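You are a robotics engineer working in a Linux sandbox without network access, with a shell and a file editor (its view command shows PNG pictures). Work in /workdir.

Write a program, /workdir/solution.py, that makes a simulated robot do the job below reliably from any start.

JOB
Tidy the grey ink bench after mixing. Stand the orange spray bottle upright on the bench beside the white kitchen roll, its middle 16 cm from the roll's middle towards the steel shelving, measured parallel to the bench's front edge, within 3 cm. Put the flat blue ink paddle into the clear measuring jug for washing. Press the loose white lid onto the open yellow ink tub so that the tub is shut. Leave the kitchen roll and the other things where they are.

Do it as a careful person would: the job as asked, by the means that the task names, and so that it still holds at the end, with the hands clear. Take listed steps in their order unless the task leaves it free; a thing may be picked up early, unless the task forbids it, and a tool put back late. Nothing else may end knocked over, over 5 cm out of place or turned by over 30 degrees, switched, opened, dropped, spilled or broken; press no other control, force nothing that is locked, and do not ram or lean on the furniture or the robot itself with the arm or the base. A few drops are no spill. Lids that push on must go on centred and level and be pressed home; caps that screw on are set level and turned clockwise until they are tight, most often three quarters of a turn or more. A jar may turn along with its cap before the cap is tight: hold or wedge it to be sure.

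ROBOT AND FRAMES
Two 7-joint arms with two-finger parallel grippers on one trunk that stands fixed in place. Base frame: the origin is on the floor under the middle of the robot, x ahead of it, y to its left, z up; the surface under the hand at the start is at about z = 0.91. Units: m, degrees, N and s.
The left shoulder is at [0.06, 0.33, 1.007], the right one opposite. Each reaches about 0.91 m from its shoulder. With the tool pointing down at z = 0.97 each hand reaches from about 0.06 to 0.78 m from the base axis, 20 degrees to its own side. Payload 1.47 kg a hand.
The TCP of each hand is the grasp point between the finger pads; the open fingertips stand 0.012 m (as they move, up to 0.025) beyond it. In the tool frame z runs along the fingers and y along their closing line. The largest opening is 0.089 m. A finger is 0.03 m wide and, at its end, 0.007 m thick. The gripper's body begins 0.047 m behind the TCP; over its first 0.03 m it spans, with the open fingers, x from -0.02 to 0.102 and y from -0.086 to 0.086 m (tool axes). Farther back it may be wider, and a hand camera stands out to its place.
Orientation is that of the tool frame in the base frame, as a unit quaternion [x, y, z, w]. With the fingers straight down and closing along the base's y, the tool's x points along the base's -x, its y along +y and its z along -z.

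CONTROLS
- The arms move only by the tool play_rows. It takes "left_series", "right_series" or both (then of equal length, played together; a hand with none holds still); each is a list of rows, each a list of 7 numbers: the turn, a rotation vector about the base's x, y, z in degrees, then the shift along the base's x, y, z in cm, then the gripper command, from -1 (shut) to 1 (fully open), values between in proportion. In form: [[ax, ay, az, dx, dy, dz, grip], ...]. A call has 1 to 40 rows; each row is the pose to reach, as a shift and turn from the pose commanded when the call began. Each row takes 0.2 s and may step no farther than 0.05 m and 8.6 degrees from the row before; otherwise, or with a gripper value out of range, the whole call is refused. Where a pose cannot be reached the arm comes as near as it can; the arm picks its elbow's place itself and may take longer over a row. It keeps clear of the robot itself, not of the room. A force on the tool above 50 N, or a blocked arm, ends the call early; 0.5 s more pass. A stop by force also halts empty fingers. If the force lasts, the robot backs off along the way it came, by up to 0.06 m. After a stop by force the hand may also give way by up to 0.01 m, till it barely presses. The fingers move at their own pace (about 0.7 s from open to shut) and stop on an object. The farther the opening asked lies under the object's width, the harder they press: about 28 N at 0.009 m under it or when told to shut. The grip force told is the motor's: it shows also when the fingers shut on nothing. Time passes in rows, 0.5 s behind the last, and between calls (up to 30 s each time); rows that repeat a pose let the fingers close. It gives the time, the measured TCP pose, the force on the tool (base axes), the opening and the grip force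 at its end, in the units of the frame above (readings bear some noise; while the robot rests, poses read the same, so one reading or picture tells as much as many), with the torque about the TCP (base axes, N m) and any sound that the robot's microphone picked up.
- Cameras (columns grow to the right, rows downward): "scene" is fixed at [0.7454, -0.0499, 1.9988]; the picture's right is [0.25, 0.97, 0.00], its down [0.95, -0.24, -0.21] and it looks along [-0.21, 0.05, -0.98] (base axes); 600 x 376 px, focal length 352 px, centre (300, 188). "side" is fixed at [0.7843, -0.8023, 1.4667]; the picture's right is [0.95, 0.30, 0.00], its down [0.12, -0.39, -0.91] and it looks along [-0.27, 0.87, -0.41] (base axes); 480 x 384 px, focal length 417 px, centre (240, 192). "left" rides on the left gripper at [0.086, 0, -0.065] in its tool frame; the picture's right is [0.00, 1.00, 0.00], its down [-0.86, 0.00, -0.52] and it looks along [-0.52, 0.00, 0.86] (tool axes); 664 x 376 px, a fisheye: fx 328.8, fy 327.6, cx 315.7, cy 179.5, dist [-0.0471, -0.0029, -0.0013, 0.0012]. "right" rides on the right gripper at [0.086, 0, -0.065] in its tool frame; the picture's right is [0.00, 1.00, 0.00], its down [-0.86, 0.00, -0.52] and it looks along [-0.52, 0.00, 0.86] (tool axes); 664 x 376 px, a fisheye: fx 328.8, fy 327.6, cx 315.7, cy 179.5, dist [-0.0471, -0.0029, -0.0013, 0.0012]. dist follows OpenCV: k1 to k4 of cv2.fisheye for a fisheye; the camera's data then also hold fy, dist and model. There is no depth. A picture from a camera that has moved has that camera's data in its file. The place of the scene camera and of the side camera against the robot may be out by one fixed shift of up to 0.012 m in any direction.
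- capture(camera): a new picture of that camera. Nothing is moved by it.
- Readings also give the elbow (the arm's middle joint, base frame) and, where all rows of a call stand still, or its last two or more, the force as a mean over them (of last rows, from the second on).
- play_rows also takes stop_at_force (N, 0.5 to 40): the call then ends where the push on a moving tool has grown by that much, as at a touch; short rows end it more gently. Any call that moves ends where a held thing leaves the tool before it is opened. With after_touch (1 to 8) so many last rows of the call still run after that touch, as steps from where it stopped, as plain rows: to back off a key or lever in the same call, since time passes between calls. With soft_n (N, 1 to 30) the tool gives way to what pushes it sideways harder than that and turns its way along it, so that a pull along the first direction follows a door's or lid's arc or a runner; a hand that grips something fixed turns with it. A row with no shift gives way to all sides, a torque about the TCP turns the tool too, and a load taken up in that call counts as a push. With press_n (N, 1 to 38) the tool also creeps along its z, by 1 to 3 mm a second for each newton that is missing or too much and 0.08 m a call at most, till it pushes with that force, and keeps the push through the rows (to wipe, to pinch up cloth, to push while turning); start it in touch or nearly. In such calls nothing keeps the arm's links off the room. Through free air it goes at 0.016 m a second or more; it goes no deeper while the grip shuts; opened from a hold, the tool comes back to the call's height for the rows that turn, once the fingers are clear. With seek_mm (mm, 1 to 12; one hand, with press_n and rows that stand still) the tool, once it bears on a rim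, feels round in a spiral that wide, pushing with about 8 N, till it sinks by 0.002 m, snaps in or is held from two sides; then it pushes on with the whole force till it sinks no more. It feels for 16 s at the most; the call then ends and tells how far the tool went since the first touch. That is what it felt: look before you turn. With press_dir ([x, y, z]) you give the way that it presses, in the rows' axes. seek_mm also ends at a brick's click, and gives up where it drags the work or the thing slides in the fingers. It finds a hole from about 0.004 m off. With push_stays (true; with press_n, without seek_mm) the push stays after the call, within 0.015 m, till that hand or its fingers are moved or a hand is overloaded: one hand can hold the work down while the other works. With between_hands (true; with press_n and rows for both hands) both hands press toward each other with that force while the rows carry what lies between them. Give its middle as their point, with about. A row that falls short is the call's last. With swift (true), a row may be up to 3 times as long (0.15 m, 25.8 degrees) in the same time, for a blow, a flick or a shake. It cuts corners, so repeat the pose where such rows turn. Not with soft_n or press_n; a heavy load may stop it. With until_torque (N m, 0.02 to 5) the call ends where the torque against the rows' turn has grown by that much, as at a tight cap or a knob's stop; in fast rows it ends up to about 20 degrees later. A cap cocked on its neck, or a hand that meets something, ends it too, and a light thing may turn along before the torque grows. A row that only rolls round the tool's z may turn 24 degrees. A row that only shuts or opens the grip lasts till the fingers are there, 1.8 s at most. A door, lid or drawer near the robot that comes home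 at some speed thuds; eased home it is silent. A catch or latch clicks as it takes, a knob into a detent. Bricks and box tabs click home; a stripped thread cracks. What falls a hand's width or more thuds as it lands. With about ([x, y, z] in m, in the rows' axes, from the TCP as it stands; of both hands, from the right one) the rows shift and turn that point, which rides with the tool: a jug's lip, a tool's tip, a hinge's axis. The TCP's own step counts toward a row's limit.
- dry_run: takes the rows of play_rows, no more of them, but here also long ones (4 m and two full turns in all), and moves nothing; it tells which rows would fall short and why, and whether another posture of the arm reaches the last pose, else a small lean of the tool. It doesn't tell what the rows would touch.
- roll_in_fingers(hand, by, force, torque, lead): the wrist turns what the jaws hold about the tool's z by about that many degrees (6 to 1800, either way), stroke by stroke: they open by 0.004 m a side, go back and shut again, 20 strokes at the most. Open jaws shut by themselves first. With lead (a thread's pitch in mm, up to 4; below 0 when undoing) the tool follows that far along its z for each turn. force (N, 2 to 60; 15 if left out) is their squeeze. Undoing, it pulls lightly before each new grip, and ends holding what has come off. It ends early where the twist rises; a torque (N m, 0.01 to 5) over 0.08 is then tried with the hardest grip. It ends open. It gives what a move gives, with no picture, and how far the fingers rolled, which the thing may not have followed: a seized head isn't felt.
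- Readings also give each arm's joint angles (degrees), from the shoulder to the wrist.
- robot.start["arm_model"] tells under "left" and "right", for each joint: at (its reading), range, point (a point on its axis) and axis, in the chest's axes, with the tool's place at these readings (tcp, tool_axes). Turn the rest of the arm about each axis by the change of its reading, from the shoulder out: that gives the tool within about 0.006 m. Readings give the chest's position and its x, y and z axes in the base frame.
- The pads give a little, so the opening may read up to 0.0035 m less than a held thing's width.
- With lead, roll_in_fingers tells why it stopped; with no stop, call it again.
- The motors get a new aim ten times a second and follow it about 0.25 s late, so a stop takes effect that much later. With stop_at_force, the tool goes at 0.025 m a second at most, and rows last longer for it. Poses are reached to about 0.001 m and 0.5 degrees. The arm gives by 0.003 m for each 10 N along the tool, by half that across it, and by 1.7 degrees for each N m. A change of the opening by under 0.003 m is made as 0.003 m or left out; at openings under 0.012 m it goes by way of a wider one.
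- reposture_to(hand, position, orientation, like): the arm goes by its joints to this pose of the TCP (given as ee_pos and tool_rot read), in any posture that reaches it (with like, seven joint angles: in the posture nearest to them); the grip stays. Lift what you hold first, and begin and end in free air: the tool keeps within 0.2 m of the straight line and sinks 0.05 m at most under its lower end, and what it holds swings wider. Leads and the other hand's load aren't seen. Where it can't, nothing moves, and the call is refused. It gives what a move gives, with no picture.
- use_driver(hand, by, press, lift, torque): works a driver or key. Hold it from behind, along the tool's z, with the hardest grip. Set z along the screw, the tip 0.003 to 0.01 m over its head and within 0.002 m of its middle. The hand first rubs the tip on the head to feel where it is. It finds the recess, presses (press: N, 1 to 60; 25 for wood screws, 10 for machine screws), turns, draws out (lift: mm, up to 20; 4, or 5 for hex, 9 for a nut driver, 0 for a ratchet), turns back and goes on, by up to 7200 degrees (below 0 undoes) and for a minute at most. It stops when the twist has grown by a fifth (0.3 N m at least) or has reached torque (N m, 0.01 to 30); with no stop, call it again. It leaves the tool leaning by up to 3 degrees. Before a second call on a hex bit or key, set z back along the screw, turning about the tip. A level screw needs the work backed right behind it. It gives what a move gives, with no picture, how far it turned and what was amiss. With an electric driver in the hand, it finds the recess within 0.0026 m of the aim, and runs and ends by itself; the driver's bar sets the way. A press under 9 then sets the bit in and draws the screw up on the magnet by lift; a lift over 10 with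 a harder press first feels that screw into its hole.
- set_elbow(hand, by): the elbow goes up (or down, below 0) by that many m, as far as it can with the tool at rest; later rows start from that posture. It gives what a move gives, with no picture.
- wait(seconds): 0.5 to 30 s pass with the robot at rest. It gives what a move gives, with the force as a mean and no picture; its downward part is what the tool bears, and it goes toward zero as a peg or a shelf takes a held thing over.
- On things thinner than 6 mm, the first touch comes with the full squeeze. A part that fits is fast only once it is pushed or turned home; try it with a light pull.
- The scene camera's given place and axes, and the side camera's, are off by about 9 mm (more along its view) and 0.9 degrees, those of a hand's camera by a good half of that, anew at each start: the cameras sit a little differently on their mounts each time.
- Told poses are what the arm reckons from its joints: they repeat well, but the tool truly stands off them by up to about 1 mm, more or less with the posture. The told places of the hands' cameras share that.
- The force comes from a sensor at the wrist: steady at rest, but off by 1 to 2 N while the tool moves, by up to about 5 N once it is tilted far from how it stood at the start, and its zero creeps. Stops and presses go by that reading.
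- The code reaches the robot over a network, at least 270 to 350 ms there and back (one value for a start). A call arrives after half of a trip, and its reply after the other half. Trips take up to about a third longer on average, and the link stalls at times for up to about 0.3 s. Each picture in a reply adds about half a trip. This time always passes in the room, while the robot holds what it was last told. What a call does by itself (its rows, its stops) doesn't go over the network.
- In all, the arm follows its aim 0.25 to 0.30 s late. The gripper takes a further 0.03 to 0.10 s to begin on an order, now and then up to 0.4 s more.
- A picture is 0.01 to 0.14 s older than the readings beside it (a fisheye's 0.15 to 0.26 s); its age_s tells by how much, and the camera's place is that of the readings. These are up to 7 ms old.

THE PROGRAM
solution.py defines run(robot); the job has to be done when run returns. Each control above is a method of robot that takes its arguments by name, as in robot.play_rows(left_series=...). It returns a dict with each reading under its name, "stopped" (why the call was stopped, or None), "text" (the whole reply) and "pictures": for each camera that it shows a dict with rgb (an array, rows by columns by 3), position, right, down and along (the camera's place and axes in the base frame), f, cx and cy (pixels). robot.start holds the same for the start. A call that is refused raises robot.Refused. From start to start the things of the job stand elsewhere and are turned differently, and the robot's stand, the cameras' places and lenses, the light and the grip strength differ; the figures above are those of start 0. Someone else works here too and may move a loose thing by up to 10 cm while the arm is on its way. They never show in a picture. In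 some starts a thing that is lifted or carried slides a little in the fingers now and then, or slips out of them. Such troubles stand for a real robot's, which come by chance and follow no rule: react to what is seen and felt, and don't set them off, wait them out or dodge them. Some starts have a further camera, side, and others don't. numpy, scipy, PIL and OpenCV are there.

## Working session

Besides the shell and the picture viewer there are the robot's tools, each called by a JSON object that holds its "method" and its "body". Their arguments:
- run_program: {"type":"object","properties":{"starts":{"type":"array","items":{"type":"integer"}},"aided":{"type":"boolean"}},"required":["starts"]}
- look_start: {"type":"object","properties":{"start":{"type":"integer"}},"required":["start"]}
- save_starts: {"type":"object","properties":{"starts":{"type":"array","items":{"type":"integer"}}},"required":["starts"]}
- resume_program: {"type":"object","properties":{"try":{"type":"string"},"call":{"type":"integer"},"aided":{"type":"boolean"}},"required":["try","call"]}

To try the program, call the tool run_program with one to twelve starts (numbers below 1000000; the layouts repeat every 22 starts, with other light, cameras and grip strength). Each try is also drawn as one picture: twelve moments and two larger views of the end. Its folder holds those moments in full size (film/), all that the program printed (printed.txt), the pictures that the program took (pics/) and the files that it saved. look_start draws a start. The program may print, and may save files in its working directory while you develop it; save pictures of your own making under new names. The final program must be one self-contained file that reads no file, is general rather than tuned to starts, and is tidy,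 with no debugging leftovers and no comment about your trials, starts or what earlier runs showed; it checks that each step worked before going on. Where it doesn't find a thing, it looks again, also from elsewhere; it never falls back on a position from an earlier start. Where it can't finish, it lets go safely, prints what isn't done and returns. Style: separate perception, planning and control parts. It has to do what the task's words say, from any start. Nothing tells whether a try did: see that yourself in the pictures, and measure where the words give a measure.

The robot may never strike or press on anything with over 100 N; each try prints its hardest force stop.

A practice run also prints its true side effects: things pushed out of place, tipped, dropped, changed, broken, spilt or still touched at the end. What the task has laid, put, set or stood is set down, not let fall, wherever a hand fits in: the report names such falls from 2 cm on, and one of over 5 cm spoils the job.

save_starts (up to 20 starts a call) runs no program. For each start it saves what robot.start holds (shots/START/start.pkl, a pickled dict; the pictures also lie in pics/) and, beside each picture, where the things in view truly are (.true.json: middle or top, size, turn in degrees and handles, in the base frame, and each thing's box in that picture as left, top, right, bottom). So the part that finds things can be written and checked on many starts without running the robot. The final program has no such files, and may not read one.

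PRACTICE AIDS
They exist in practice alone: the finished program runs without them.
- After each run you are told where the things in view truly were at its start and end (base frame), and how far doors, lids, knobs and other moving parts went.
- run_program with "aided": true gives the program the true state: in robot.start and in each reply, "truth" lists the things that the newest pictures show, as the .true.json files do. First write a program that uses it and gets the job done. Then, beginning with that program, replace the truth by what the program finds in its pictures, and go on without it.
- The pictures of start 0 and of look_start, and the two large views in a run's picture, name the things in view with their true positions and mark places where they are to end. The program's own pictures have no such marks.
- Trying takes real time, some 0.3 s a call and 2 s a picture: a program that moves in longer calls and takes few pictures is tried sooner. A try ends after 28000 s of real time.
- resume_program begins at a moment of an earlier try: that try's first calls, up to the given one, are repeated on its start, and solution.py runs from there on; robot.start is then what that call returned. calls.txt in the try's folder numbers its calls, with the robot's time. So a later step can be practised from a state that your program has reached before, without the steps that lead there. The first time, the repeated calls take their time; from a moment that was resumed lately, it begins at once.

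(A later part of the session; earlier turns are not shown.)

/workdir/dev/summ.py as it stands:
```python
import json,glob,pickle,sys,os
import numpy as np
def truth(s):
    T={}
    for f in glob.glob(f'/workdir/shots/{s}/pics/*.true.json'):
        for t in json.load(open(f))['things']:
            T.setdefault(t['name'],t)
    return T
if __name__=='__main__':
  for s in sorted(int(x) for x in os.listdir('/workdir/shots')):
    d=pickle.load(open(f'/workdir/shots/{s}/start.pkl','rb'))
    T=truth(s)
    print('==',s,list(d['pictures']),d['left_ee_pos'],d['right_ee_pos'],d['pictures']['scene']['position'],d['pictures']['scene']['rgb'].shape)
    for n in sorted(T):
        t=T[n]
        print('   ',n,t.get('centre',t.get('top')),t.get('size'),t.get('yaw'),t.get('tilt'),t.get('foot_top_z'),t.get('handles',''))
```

```bash
cd /workdir; cat > dev/summ2.py <<'E'
import sys; sys.path.insert(0,'/workdir/dev')
from summ import *
for s in sorted(int(x) for x in os.listdir('/workdir/shots')):
    d=pickle.load(open(f'/workdir/shots/{s}/start.pkl','rb'))
    T=truth(s)
    def f(n,yaw=True):
        if n not in T: return '      --      '
        t=T[n]; c=t.get('centre',t.get('top'))
        return f"{c[0]:.3f},{c[1]:+.3f}"+(f",{t['yaw']:+4.0f}" if yaw else '')+(f"/t{t['tilt']}" if t.get('tilt') not in (0,None,95) else '')
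    print(f'{s:2d}',len(d['pictures']),'B',f('ink bench worktop',0),'bot',f('small spray bottle'),'pad',f('blue ink paddle'),'lid',f('yellow ink tub lid',0),'tub',f('yellow ink tub',0),'jug',f('measuring jug'),'roll',f('kitchen roll',0),'br',f('scrubbing brush'))
E
python3 dev/summ2.py
python3 - <<'E'
from PIL import Image
for k,rng in enumerate([range(0,6),range(6,12),range(12,18),range(18,24)]):
    W=Image.new('RGB',(1800,752))
    for i,s in enumerate(rng):
        W.paste(Image.open(f'/workdir/shots/{s}/pics/000_scene.png'),(600*(i%3),376*(i//3)))
    W.save(f'/workdir/dev/m{k}.png')
E
```

```text
 0 4 B 0.638,+0.050 bot 0.826,-0.002,+105 pad 0.363,+0.080, +90 lid 0.478,+0.070 tub 0.391,-0.145 jug 0.717,-0.242,+179 roll 0.652,+0.391 br 0.637,-0.014, +89
 1 4 B 0.688,+0.050 bot 0.867,+0.133, +91 pad 0.435,+0.203, +90 lid 0.550,+0.193 tub 0.500,-0.159 jug 0.885,-0.122,-101 roll       --       br       --      
 2 4 B 0.588,+0.100 bot 0.767,+0.215, +91 pad 0.335,+0.285, +90 lid 0.450,+0.275 tub 0.365,-0.076 jug 0.544,-0.081, -50 roll       --       br       --      
 3 4 B 0.638,+0.050 bot 0.817,+0.127, +91 pad 0.385,+0.197, +90 lid 0.500,+0.187 tub 0.531,+0.041 jug 0.622,-0.200,+168 roll       --       br       --      
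 4 4 B 0.538,+0.050 bot 0.726,+0.045, +56/t57 pad 0.285,+0.131, +90 lid 0.400,+0.121 tub 0.413,-0.124 jug 0.730,-0.032,-156 roll 0.528,+0.404 br 0.554,+0.037, +92
 5 4 B 0.588,+0.100 bot 0.767,+0.163, +91 pad 0.340,+0.253, +95 lid 0.450,+0.223 tub 0.389,-0.090 jug 0.631,-0.103, -70 roll       --       br       --      
 6 4 B 0.588,+0.050 bot 0.767,+0.121, +91 pad 0.335,+0.191, +90 lid 0.450,+0.181 tub 0.371,-0.089 jug 0.569,-0.103, +97 roll       --       br       --      
 7 4 B 0.588,+0.000 bot 0.767,+0.024, +91 pad 0.335,+0.094, +90 lid 0.450,+0.084 tub 0.405,-0.223 jug 0.821,-0.274,+136 roll       --       br       --      
 8 4 B 0.588,+0.050 bot 0.767,+0.135, +91 pad 0.334,+0.265, +83 lid 0.450,+0.195 tub 0.356,-0.020 jug 0.818,-0.021, -34 roll       --       br       --      
 9 4 B 0.688,+0.050 bot 0.867,+0.077, +91 pad 0.520,+0.365, -81 lid 0.550,+0.137 tub 0.482,-0.140 jug 0.709,-0.194, -42 roll       --       br       --      
10 4 B 0.638,+0.050 bot 0.816,-0.053, +81 pad 0.373,+0.245, -77 lid 0.500,+0.020 tub 0.470,-0.110 jug 0.820,-0.182, +60 roll       --       br       --      
11 4 B 0.638,+0.000 bot 0.817,+0.072, +91 pad 0.363,+0.202, +83 lid 0.500,+0.132 tub 0.438,-0.070 jug 0.839,-0.224,-122 roll       --       br       --      
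12 4 B 0.638,+0.100 bot 0.817,+0.143, +91 pad 0.385,+0.213, +90 lid 0.500,+0.203 tub 0.375,-0.038 jug 0.570,-0.122,  -3 roll       --       br       --      
13 4 B 0.638,+0.050 bot 0.817,+0.093, +91 pad 0.477,+0.346,-179 lid 0.500,+0.153 tub 0.514,-0.105 jug 0.762,-0.132, +88 roll       --       br       --      
14 4 B 0.588,+0.050 bot 0.790,+0.165,+159 pad 0.386,+0.438, +96 lid 0.450,+0.194 tub 0.336,-0.056 jug 0.837,+0.051,+105 roll 0.574,+0.436 br 0.609,+0.111, +89
15 4 B 0.638,+0.100 bot 0.817,+0.171, +91 pad 0.385,+0.241, +90 lid 0.500,+0.231 tub 0.506,+0.080 jug 0.478,-0.157,+105 roll       --       br       --      
16 4 B 0.688,+0.100 bot 0.867,+0.110, +91 pad 0.514,+0.382, +63 lid       --       tub 0.525,-0.152 jug 0.849,-0.153, +70 roll       --       br       --      
17 4 B 0.588,+0.050 bot 0.767,+0.132, +91 pad 0.335,+0.202, +90 lid 0.450,+0.192 tub 0.327,-0.138 jug 0.767,-0.203, -81 roll       --       br 0.609,+0.108, +89
18 4 B 0.688,+0.050 bot 0.867,+0.107, +91 pad 0.409,+0.306, -81 lid 0.550,+0.167 tub 0.483,-0.065 jug 0.827,-0.134, -82 roll       --       br       --      
19 4 B 0.638,+0.000 bot 0.823,+0.282, -70 pad 0.472,+0.397, +58 lid 0.416,+0.197 tub 0.389,-0.007 jug 0.810,+0.016, -96 roll       --       br 0.565,+0.093,+128
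20 4 B 0.638,+0.050 bot 0.817,+0.106, +91 pad 0.385,+0.176, +90 lid       --       tub 0.499,-0.086 jug 0.830,-0.087,-151 roll       --       br       --      
21 4 B 0.588,+0.100 bot 0.767,+0.210, +91 pad 0.314,+0.295, +89 lid 0.450,+0.270 tub 0.470,+0.115 jug 0.460,-0.113,  -8 roll       --       br 0.609,+0.186, +89
22 4 B 0.638,+0.050 bot 0.826,-0.002,+105 pad 0.363,+0.080, +90 lid 0.478,+0.070 tub 0.391,-0.145 jug 0.717,-0.242,+179 roll 0.652,+0.391 br 0.637,-0.014, +89
23 4 B 0.688,+0.050 bot 0.867,+0.133, +91 pad 0.435,+0.203, +90 lid       --       tub 0.500,-0.159 jug 0.885,-0.122,-101 roll       --       br       --      
24 4 B 0.588,+0.100 bot 0.767,+0.215, +91 pad 0.335,+0.285, +90 lid       --       tub 0.365,-0.076 jug 0.544,-0.081, -50 roll       --       br 0.609,+0.192, +89
25 4 B 0.638,+0.050 bot 0.817,+0.127, +91 pad 0.385,+0.197, +90 lid       --       tub 0.531,+0.041 jug 0.622,-0.200,+168 roll       --       br       --      
26 4 B 0.538,+0.050 bot 0.726,+0.045, +56/t57 pad 0.285,+0.131, +90 lid 0.400,+0.121 tub 0.413,-0.124 jug 0.730,-0.032,-156 roll 0.528,+0.404 br 0.554,+0.037, +92
27 4 B 0.588,+0.100 bot 0.767,+0.163, +91 pad 0.340,+0.253, +95 lid 0.450,+0.223 tub 0.389,-0.090 jug 0.631,-0.103, -70 roll 0.577,+0.488 br       --      
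28 4 B 0.588,+0.050 bot 0.767,+0.121, +91 pad 0.335,+0.191, +90 lid 0.450,+0.181 tub 0.371,-0.089 jug 0.569,-0.103, +97 roll       --       br       --      
29 4 B 0.588,+0.000 bot 0.767,+0.024, +91 pad 0.335,+0.094, +90 lid       --       tub 0.405,-0.223 jug 0.821,-0.273,+136 roll 0.597,+0.367 br       --      
30 4 B 0.588,+0.050 bot 0.767,+0.135, +91 pad 0.334,+0.265, +83 lid 0.450,+0.195 tub 0.356,-0.020 jug 0.818,-0.021, -34 roll       --       br       --      
31 4 B 0.688,+0.050 bot 0.867,+0.077, +91 pad 0.520,+0.365, -81 lid       --       tub 0.482,-0.140 jug 0.709,-0.194, -42 roll       --       br       --      
32 4 B 0.638,+0.050 bot 0.816,-0.053, +81 pad 0.373,+0.245, -77 lid 0.500,+0.020 tub 0.470,-0.110 jug 0.820,-0.182, +60 roll 0.630,+0.295 br       --      
33 4 B 0.638,+0.000 bot 0.817,+0.072, +91 pad 0.363,+0.202, +83 lid 0.500,+0.132 tub 0.438,-0.070 jug 0.839,-0.224,-122 roll       --       br       --      
34 4 B 0.638,+0.100 bot 0.817,+0.143, +91 pad 0.385,+0.213, +90 lid       --       tub 0.375,-0.038 jug 0.570,-0.122,  -3 roll       --       br       --      
35 4 B 0.638,+0.050 bot 0.817,+0.093, +91 pad 0.477,+0.346,-179 lid 0.500,+0.153 tub 0.514,-0.105 jug 0.762,-0.132, +88 roll       --       br 0.659,+0.070, +89
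36 4 B 0.588,+0.050 bot 0.790,+0.165,+159 pad 0.386,+0.438, +96 lid 0.450,+0.194 tub 0.336,-0.056 jug 0.837,+0.051,+105 roll 0.574,+0.436 br 0.609,+0.110, +89
37 4 B 0.638,+0.100 bot 0.817,+0.171, +91 pad 0.385,+0.241, +90 lid 0.500,+0.231 tub 0.506,+0.080 jug 0.478,-0.157,+105 roll       --       br 0.659,+0.147, +89
38 4 B 0.688,+0.100 bot 0.867,+0.110, +91 pad 0.514,+0.382, +63 lid 0.550,+0.170 tub 0.525,-0.152 jug 0.849,-0.153, +70 roll       --       br       --      
39 4 B 0.588,+0.050 bot 0.767,+0.132, +91 pad 0.335,+0.202, +90 lid 0.450,+0.192 tub 0.327,-0.138 jug 0.767,-0.203, -81 roll       --       br       --      
```

View /workdir/dev/m0.png

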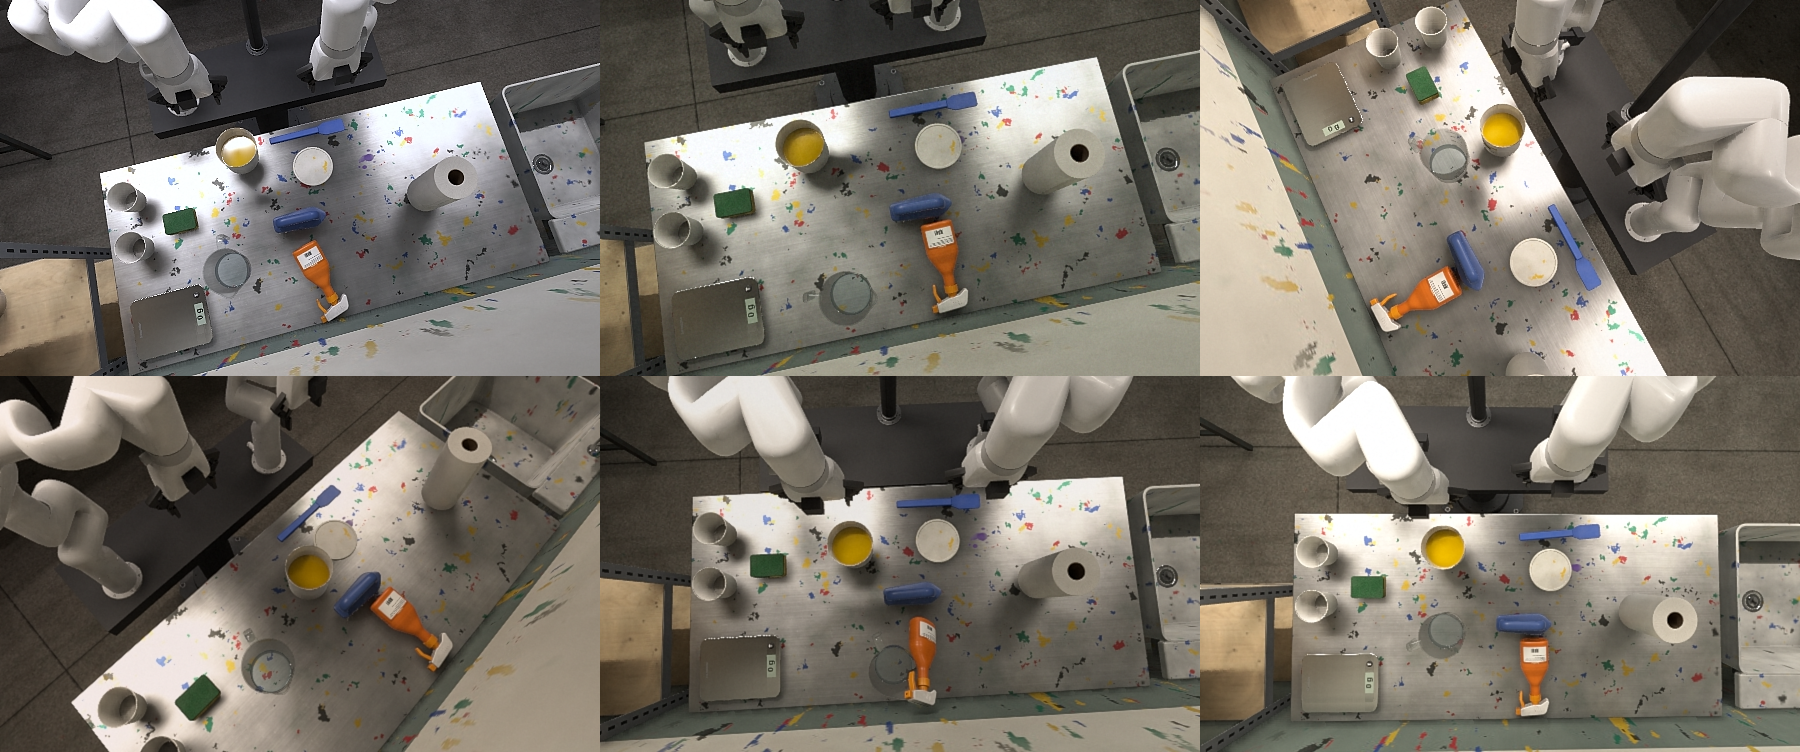

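View /workdir/dev/m1.png

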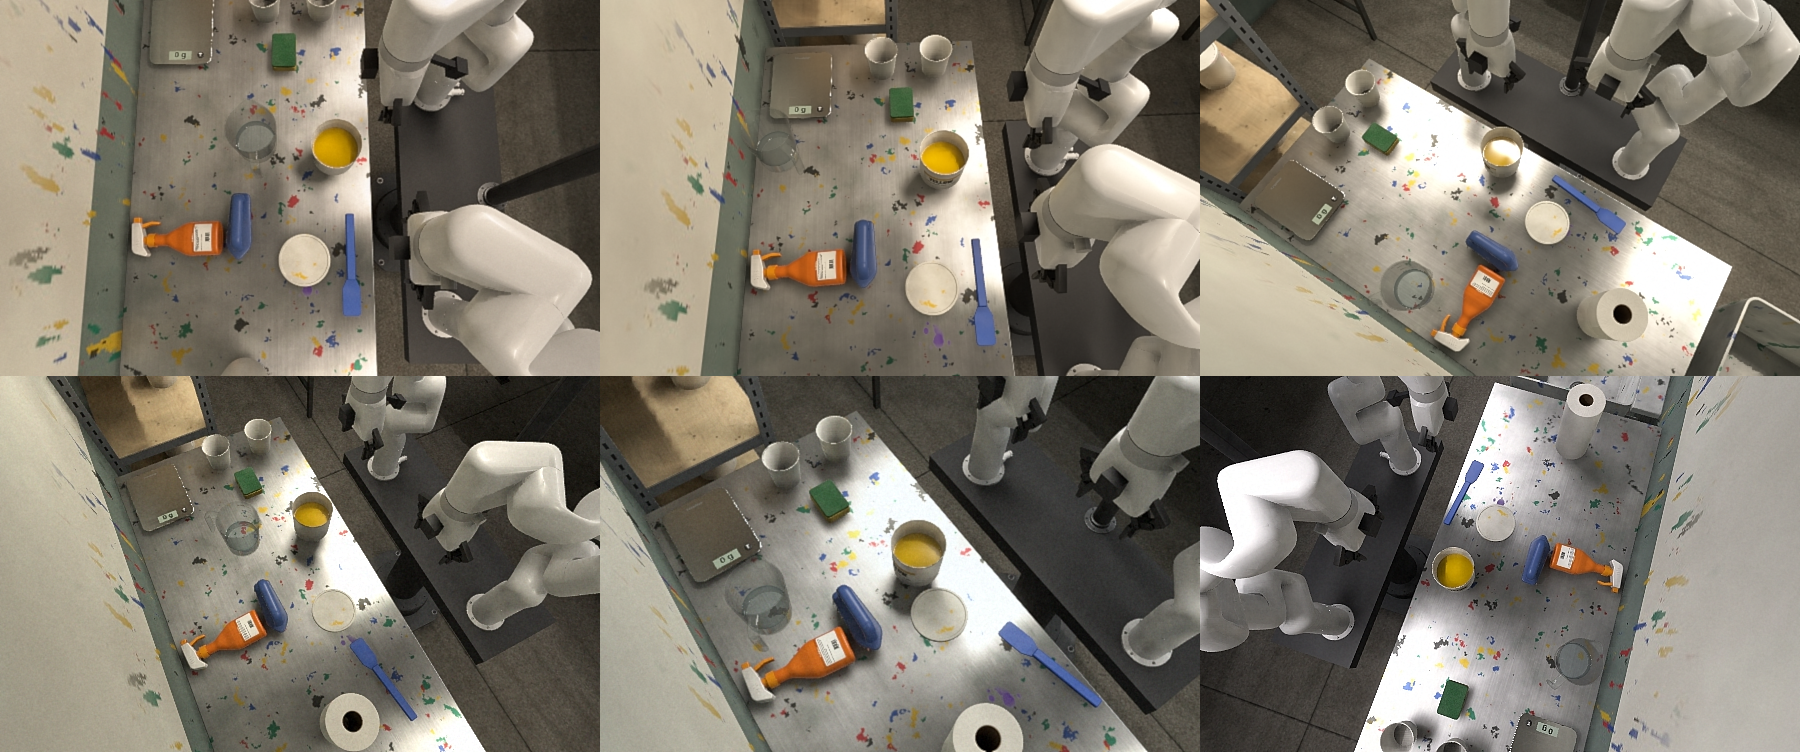

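View /workdir/dev/m2.png

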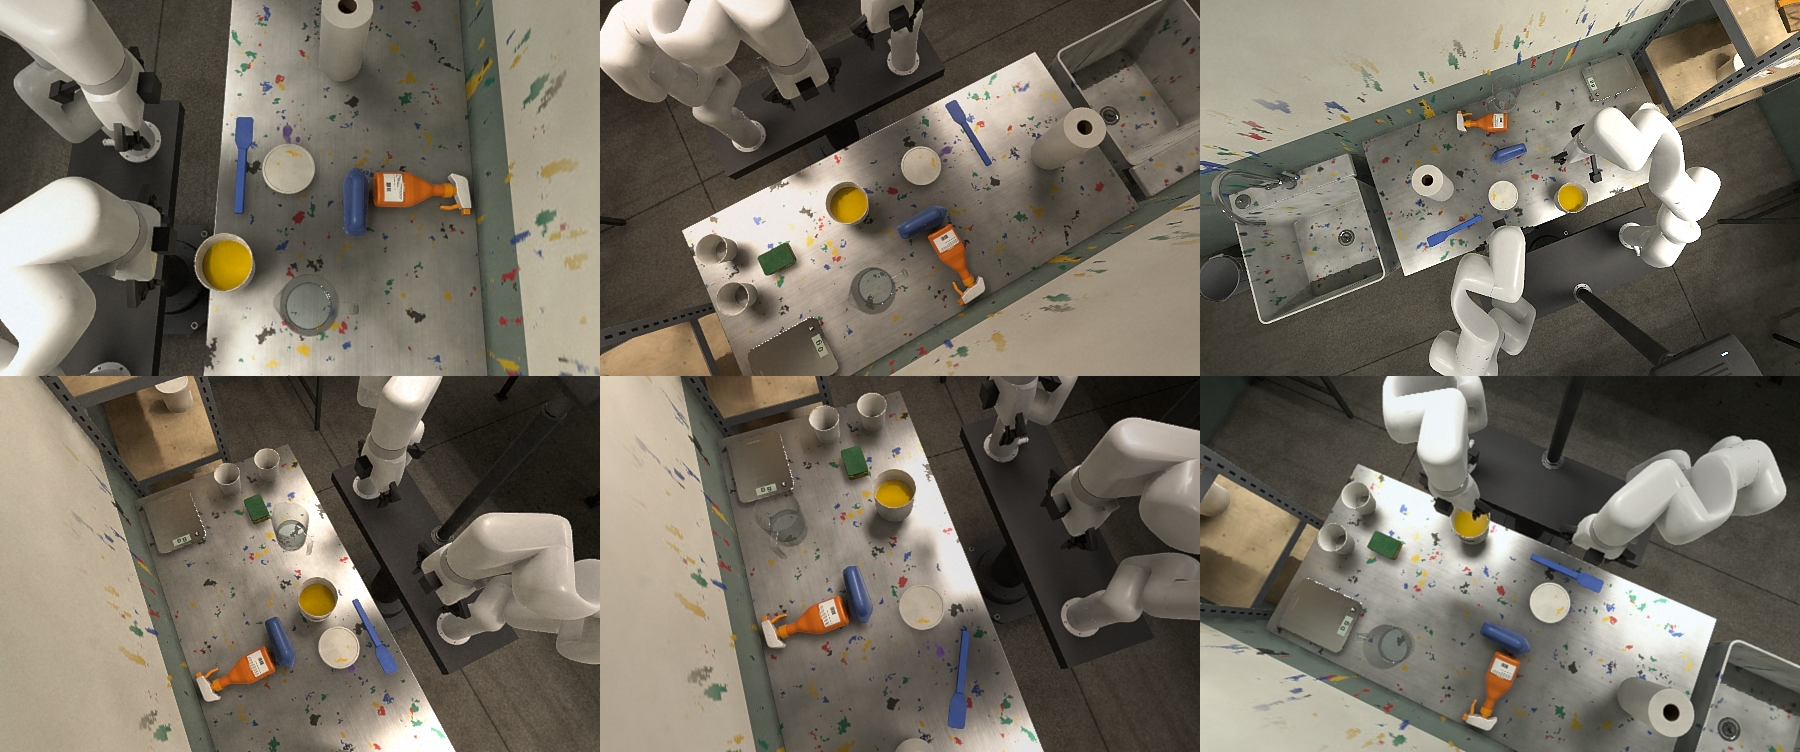

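View /workdir/dev/m3.png

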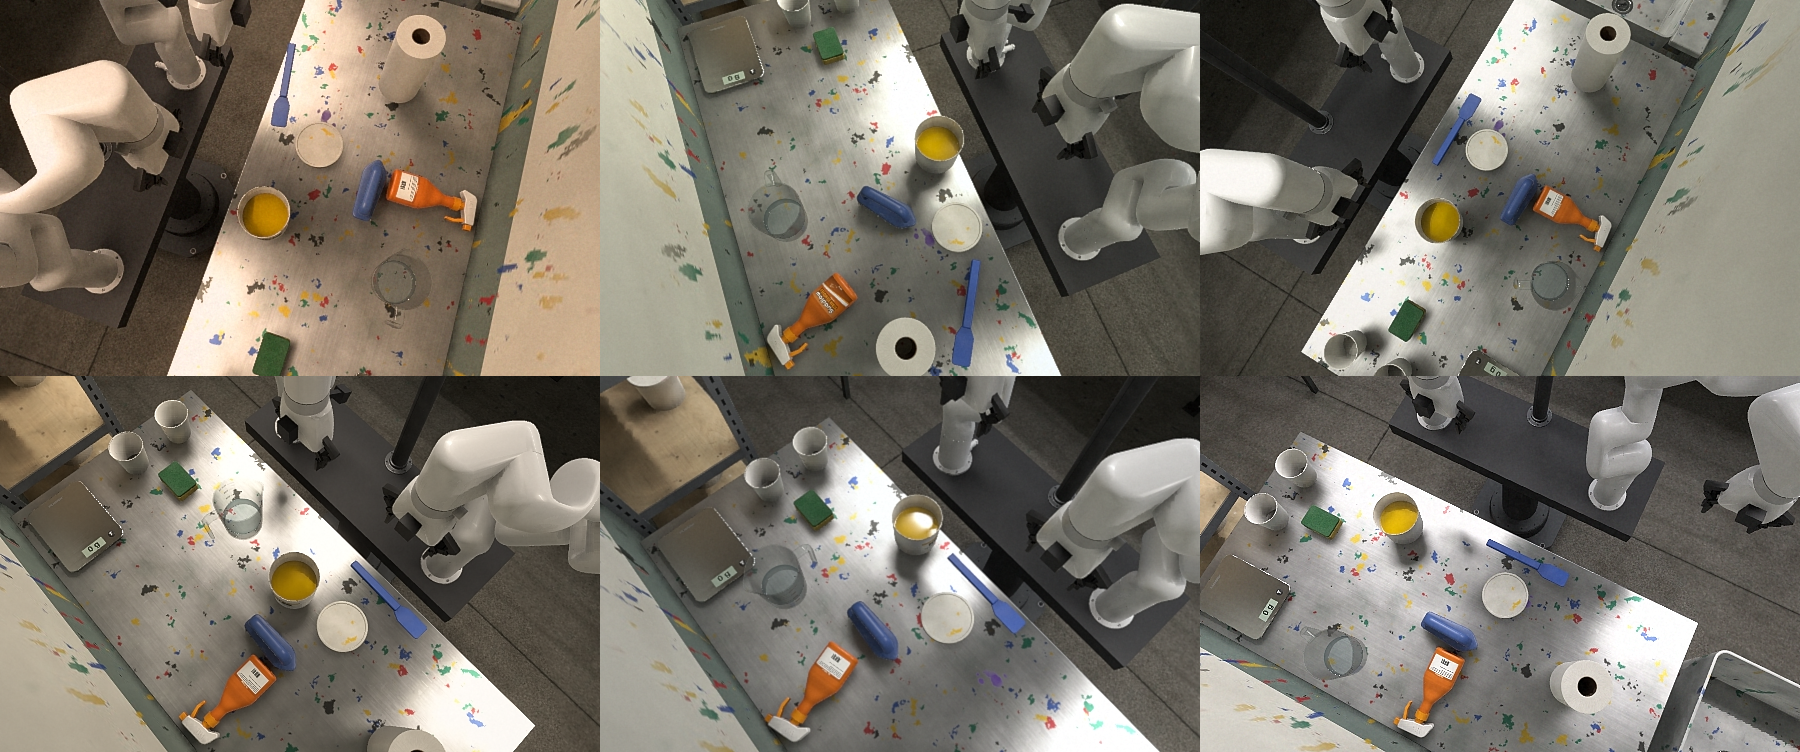

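```bash
cd /workdir; python3 - <<'E'
from PIL import Image
import json
W=Image.new('RGB',(1800,1000))
i=0
for s in [0,1,3,4,5,8,9,10,13,14,17,19]:
    for cam in ['side']:
        T={t['name']:t for t in json.load(open(f'shots/{s}/pics/000_{cam}.true.json'))['things']}
        if 'yellow ink tub lid' not in T: continue
        b=T['yellow ink tub lid']['box']
        cx,cy=(b[0]+b[2])//2,(b[1]+b[3])//2
        im=Image.open(f'shots/{s}/pics/000_{cam}.png').crop((cx-45,cy-25,cx+45,cy+25)).resize((450,250),Image.LANCZOS)
        W.paste(im,(450*(i%4),250*(i//4))); i+=1
W.crop((0,0,1800,250*((i+3)//4))).save('dev/a.png')
W=Image.new('RGB',(1440,768))
for i,s in enumerate([1,4,9,14,19,21]):
    W.paste(Image.open(f'shots/{s}/pics/000_side.png'),(480*(i%3),384*(i//3)))
W.save('dev/b.png')
E
```

```text
(no output)
```

View /workdir/dev/a.png

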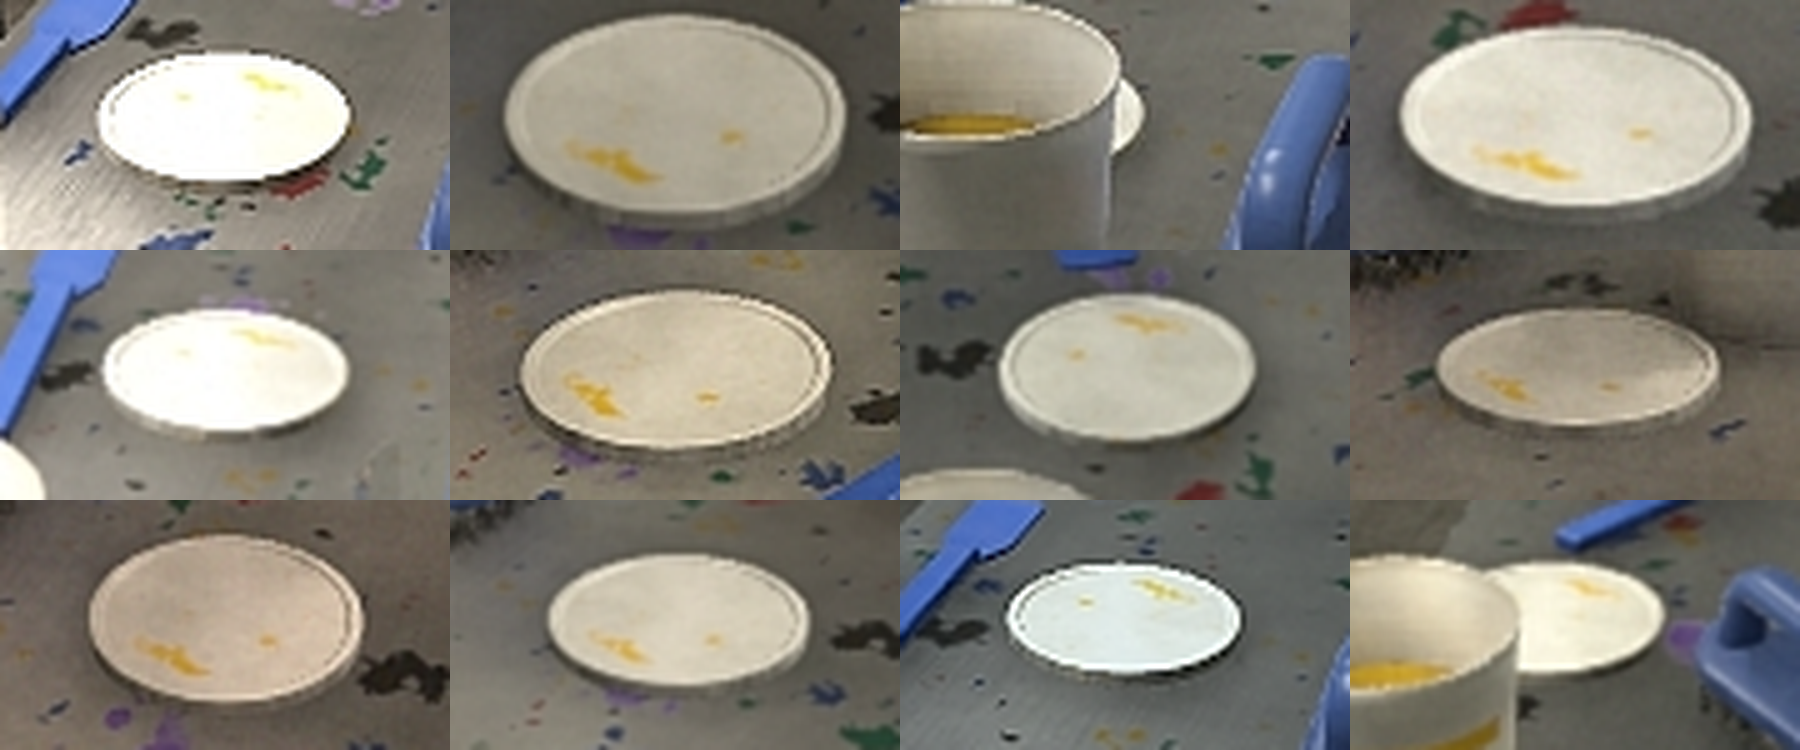

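View /workdir/dev/b.png

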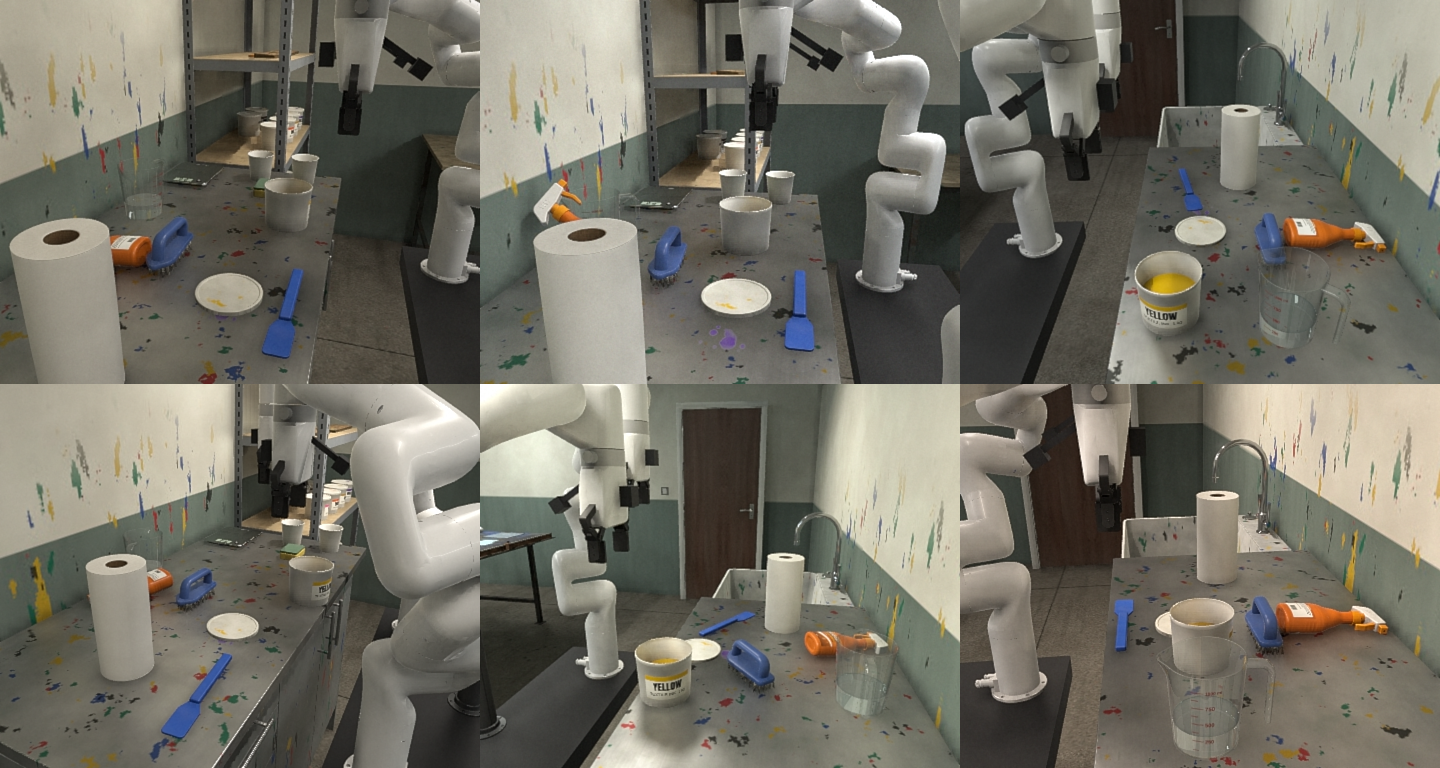

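```bash
cd /workdir; cat > dev/base0.py <<'E'
import numpy as np, pickle
from scipy.spatial.transform import Rotation as Rot
def unit(v):
    v=np.asarray(v,float); return v/np.linalg.norm(v)
def frame(z,xh):
    z=unit(z); x=np.asarray(xh,float); x=unit(x-z*(x@z)); return np.c_[x,np.cross(z,x),z]
CAMP=np.array([0.086,0,-0.065]); CAMA=unit([-0.52,0,0.856])
def look_pose(eye,target,up):
    """tool pose for camera at eye looking at target, picture-up towards `up` (tool x side)"""
    a=unit(np.subtract(target,eye)); u=np.asarray(up,float); u=unit(u-a*(u@a))
    Cw=np.c_[u,np.cross(a,u),a]
    ut=np.array([CAMA[2],0,-CAMA[0]])
    Ct=np.c_[ut,np.cross(CAMA,ut),CAMA]
    R=Cw@Ct.T
    return np.asarray(eye)-R@CAMP,R
class Bot:
    def __init__(s,robot):
        s.r=robot; s.last=robot.start; s.grip={'left':1,'right':1}; s.log=[]
    def pose(s,h):
        return np.array(s.last[h+'_ee_pos']),Rot.from_quat(s.last[h+'_tool_rot']).as_matrix()
    def rows(s,h,p,R,grip=None,step=0.04,ang=7,n=None):
        p0,R0=s.pose(h); rv=Rot.from_matrix(R@R0.T).as_rotvec(degrees=True); d=np.asarray(p)-p0
        if grip is not None: s.grip[h]=grip
        n=n or int(max(1,np.ceil(np.linalg.norm(d)/step),np.ceil(np.linalg.norm(rv)/ang)))
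        return [list(map(float,np.r_[rv*k/n,d*100*k/n,s.grip[h]])) for k in range(1,n+1)]
    def move(s,h,p,R,grip=None,step=0.04,ang=7,**kw):
        s.last=s.r.play_rows(**{h+'_series':s.rows(h,p,R,grip,step,ang)},**kw)
        p1,R1=s.pose(h)
        print('move',h,np.round(p,3),'err',np.round((p1-p)*1000,1),np.round(Rot.from_matrix(R@R1.T).magnitude()*57.3,1),s.last['stopped'],s.last[h+'_joint angles'],list(s.last.get('pictures',{})))
        return s.last
    def repost(s,h,p,R,like=None):
        kw={} if like is None else {'like':list(map(float,like))}
        try:
            s.last=s.r.reposture_to(hand=h,position=list(map(float,p)),orientation=list(map(float,Rot.from_matrix(R).as_quat())),**kw)
        except s.r.Refused as e:
            print('refused',e); return None
        p1,R1=s.pose(h)
        print('repost',h,np.round(p,3),'err',np.round((p1-p)*1000,1),s.last['stopped'],s.last[h+'_joint angles'],s.last['time_s'])
        return s.last
    def snap(s,cam,tag=''):
        r=s.r.capture(camera=cam)
        s.log.append((tag,cam,r['pictures'][cam],{k:v for k,v in s.last.items() if k not in('pictures',)}))
        return r
    def save(s,name='log.pkl'):
        pickle.dump(s.log,open(name,'wb'))
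E
cat > dev/e1.py <<'E'
def run(robot):
    b=Bot(robot)
    print([a for a in dir(robot) if not a.startswith('_')])
    print(robot.start.get('truth'))
    p,R=b.pose('left')
    r=b.move('left',p+[0,0.05,0.02],R); print(r['text']); print(r.keys())
    r=b.snap('left'); print(r['text']); print(r.keys())
    r=robot.dry_run(left_series=[[0,0,0,30,0,0,1],[0,0,0,70,0,0,1]]); print(r)
    # gripper geometry
    b.repost('left',[0.45,0.12,1.2],frame([0,0,-1],[1,0,0]))
    p,R=look_pose([0.45,-0.22,1.30],[0.45,0.12,1.3],[0,0,1])
    b.repost('right',p,R)
    b.snap('right','grip side'); b.snap('scene'); b.snap('side')
    b.move('left',[0.45,0.12,1.2],frame([0,0,-1],[0,1,0]))
    b.snap('right','grip back')
    b.move('left',[0.45,0.12,1.2],frame([0,0,-1],[0,1,0]),grip=-1)
    b.snap('right','grip back shut'); b.snap('left','shut')
    b.move('left',[0.45,0.12,1.2],frame([0,0,-1],[1,0,0]))
    b.snap('right','grip side shut')
    b.move('left',[0.45,0.12,1.2],frame([0,0,-1],[0,-1,0]),grip=1)
    b.snap('right','grip front')
    b.repost('right',[0.3,-0.4,1.25],frame([0,0,-1],[1,0,0]))
    for tag,eye,tg,up in [('lid',[0.478,0.07,1.10],[0.478,0.07,0.91],[1,0,0]),
                          ('pad',[0.40,0.08,1.12],[0.363,0.08,0.91],[1,0,0]),
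                          ('tub',[0.42,-0.10,1.22],[0.391,-0.145,0.97],[1,0,0]),
                          ('bot',[0.66,0.05,1.19],[0.826,0,0.93],[1,0,1]),
                          ('bot2',[0.68,0.15,1.17],[0.826,0,0.93],[0,0,1]),
                          ('roll',[0.50,0.30,1.36],[0.652,0.391,1.05],[1,0,1])]:
        p,R=look_pose(eye,tg,up)
        if b.repost('left',p,R): b.snap('left',tag)
    b.repost('left',[0.3,0.35,1.25],frame([0,0,-1],[1,0,0]))
    for tag,eye,tg,up in [('jug',[0.68,-0.25,1.30],[0.717,-0.242,0.95],[1,0,0]),
                          ('jug2',[0.52,-0.3,1.25],[0.717,-0.242,0.98],[1,0,1]),
                          ('jug3',[0.62,-0.42,1.22],[0.717,-0.242,0.98],[0,0,1]),
                          ('bot3',[0.69,-0.08,1.24],[0.826,0,0.93],[1,0,1])]:
        p,R=look_pose(eye,tg,up)
        if b.repost('right',p,R): b.snap('right',tag)
    b.save()
E
cat dev/base0.py dev/e1.py > solution.py
```

```text
(no output)
```

{"method": "run_program", "body": {"starts": [0], "aided": true}}

```text
start 0: the program ran to its end; ended at 58 s after 39 calls; force stops 0; side effects: none; picture: runs/003_start0/film.png
truly, at the start (base frame, m): small spray bottle middle [0.826, -0.002, 0.932], turned 105.0 degrees; ink bench worktop top [0.638, 0.05, 0.91], turned -90.0 degrees; blue ink paddle middle [0.363, 0.08, 0.916], turned 90.0 degrees; measuring jug middle [0.717, -0.242, 0.982], turned 179.0 degrees; yellow ink tub middle [0.391, -0.145, 0.964], turned -159.0 degrees; yellow ink tub lid middle [0.478, 0.07, 0.915], turned 90.0 degrees; sponge middle [0.55, -0.37, 0.926]; scrubbing brush middle [0.637, -0.014, 0.952], turned 89.0 degrees; mixing cup middle [0.45, -0.5, 0.955], turned 90.0 degrees; kitchen roll middle [0.652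, 0.391, 1.025], turned 90.0 degrees
truly, at the end (base frame, m): small spray bottle middle [0.826, -0.002, 0.932], turned 105.0 degrees; ink bench worktop top [0.638, 0.05, 0.91], turned -90.0 degrees; blue ink paddle middle [0.363, 0.08, 0.916], turned 90.0 degrees; measuring jug middle [0.717, -0.242, 0.982], turned 179.0 degrees; yellow ink tub middle [0.391, -0.145, 0.964], turned -159.0 degrees; scrubbing brush middle [0.637, -0.014, 0.952], turned 89.0 degrees; small spray bottle trigger middle [0.9, -0.015, 0.926], turned to -0.0 degrees (shut 0.0, open 20.0); yellow ink tub lid middle [0.478, 0.07, 0.915], turned 90.0 degrees; kitchen scale tare button middle [0.775, -0.364, 0.929], slid to -0.0 (shut 0.0, open 0.002); sponge middle [0.55, -0.37, 0.926]; kitchen roll middle [0.673, 0.421, 1.025], turned 83.0 degrees
truly, parts that move: top ink bench drawer slides from 0 (shut) to 475 (open) mm: 0 at the start, 0 to 0 on the way, 0 at the end; small spray bottle trigger turns from 0 (shut) to 20 (open) degrees: -0 at the start, -0 to -0 on the way, -0 at the end; kitchen scale tare button slides from 0 (shut) to 2 (open) mm: -0 at the start, -0 to -0 on the way, -0 at the end
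t_top_z': [0.91, 1.017]}, {'name': 'yellow ink tub lid', 'centre': [0.478, 0.07, 0.915], 'size': [0.13, 0.13, 0.01], 'yaw': 90.0, 'tilt': 0, 'foot_top_z': [0.91, 0.919]}, {'name': 'sponge', 'centre': [0.55, -0.37, 0.926], 'corners': [[0.52, -0.325, 0.913], [0.52, -0.415, 0.913], [0.58, -0.415, 0.913], [0.58, -0.325, 0.939]], 'top_z': 0.942}, {'name': 'kitchen roll', 'centre': [0.652, 0.391, 1.025], 'size': [0.112, 0.112, 0.23], 'yaw': 90.0, 'tilt': 0, 'foot_top_z': [0.91, 1.14]}, {'name': 'mixing cup', 'centre': [0.45, -0.5, 0.955], 'size': [0.089, 0.087, 0.09], 'yaw': 90.0, 'tilt': 0, 'foot_top_z': [0.91, 1.0]}], 'pictures': {}}
repost left [0.45 0.12 1.2 ] err [ 0.  -0.7 -0.3] None [22.0, -0.7, 6.3, 78.9, 0.1, 102.0, 28.0] 6.7
refused it found no way there; nothing moved
move left [0.45 0.12 1.2 ] err [-0.2  0.9  0.4] 0.5 None [20.7, -1.2, 7.5, 79.3, -0.1, 101.7, 118.6] []
move left [0.45 0.12 1.2 ] err [ 0.2  0.  -0.5] 0.5 None [20.8, -0.6, 7.5, 78.7, 0.0, 102.2, 118.4] []
move left [0.45 0.12 1.2 ] err [-0.1 -0.1 -0.1] 0.4 None [20.6, -0.7, 7.5, 78.8, 0.4, 102.2, 28.0] []
move left [0.45 0.12 1.2 ] err [0.2 0.  0.6] 0.3 None [20.6, -0.7, 7.4, 78.7, 0.3, 102.1, -61.9] []
repost right [ 0.3  -0.4   1.25] err [ 0.4  0.1 -0.3] None [-36.2, -32.0, 10.2, 96.7, 6.0, 114.7, -24.8] 26.3
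repost left [0.438 0.07  1.   ] err [ 0.1 -0.1 -0.1] None [-29.4, -44.6, 64.0, 138.8, 34.5, 39.9, 13.7] 28.9
repost left [0.343 0.08  1.028] err [-0.6 -0.4 -0. ] None [-7.3, -47.7, 45.3, 140.4, 24.0, 59.2, 22.9] 31.0
repost left [ 0.369 -0.117  1.126] err [ 0.1 -0.5  0. ] None [36.0, -3.9, 24.6, 102.9, -17.3, 60.8, 69.0] 33.5
repost left [0.68  0.035 1.085] err [0.  0.5 0.1] None [29.6, 12.4, -6.7, 104.0, -89.5, 11.3, 104.1] 36.6
repost left [0.705 0.124 1.068] err [-0.  -0.1 -0.2] None [-10.9, 30.4, 11.8, 94.5, -84.5, -41.0, 58.0] 39.2
repost left [0.507 0.322 1.255] err [-0.2 -0.2  0.1] None [4.7, -38.6, 2.1, 131.1, -35.6, 35.6, 31.4] 42.4
repost left [0.3  0.35 1.25] err [-0.2  0.5  0.4] None [-2.6, -32.7, -1.1, 97.7, -0.7, 114.8, -3.6] 45.5
repost right [ 0.651 -0.248  1.196] err [0.3 0.  0.1] None [6.8, -2.4, 2.5, 97.5, -6.4, 48.3, 12.6] 48.0
repost right [ 0.546 -0.284  1.147] err [-0.3  0.5 -0.2] None [21.4, -30.3, -9.5, 150.8, 26.8, -10.3, -22.2] 50.8
repost right [ 0.636 -0.39   1.118] err [-0.   0.2 -0.4] None [88.7, -59.5, -85.0, 104.5, 8.7, 49.1, -77.8] 53.8
repost right [ 0.693 -0.06   1.134] err [ 0.1 -0.1 -0.1] None [78.1, 17.1, -57.6, 105.9, 24.7, 8.7, 2.3] 57.2
```

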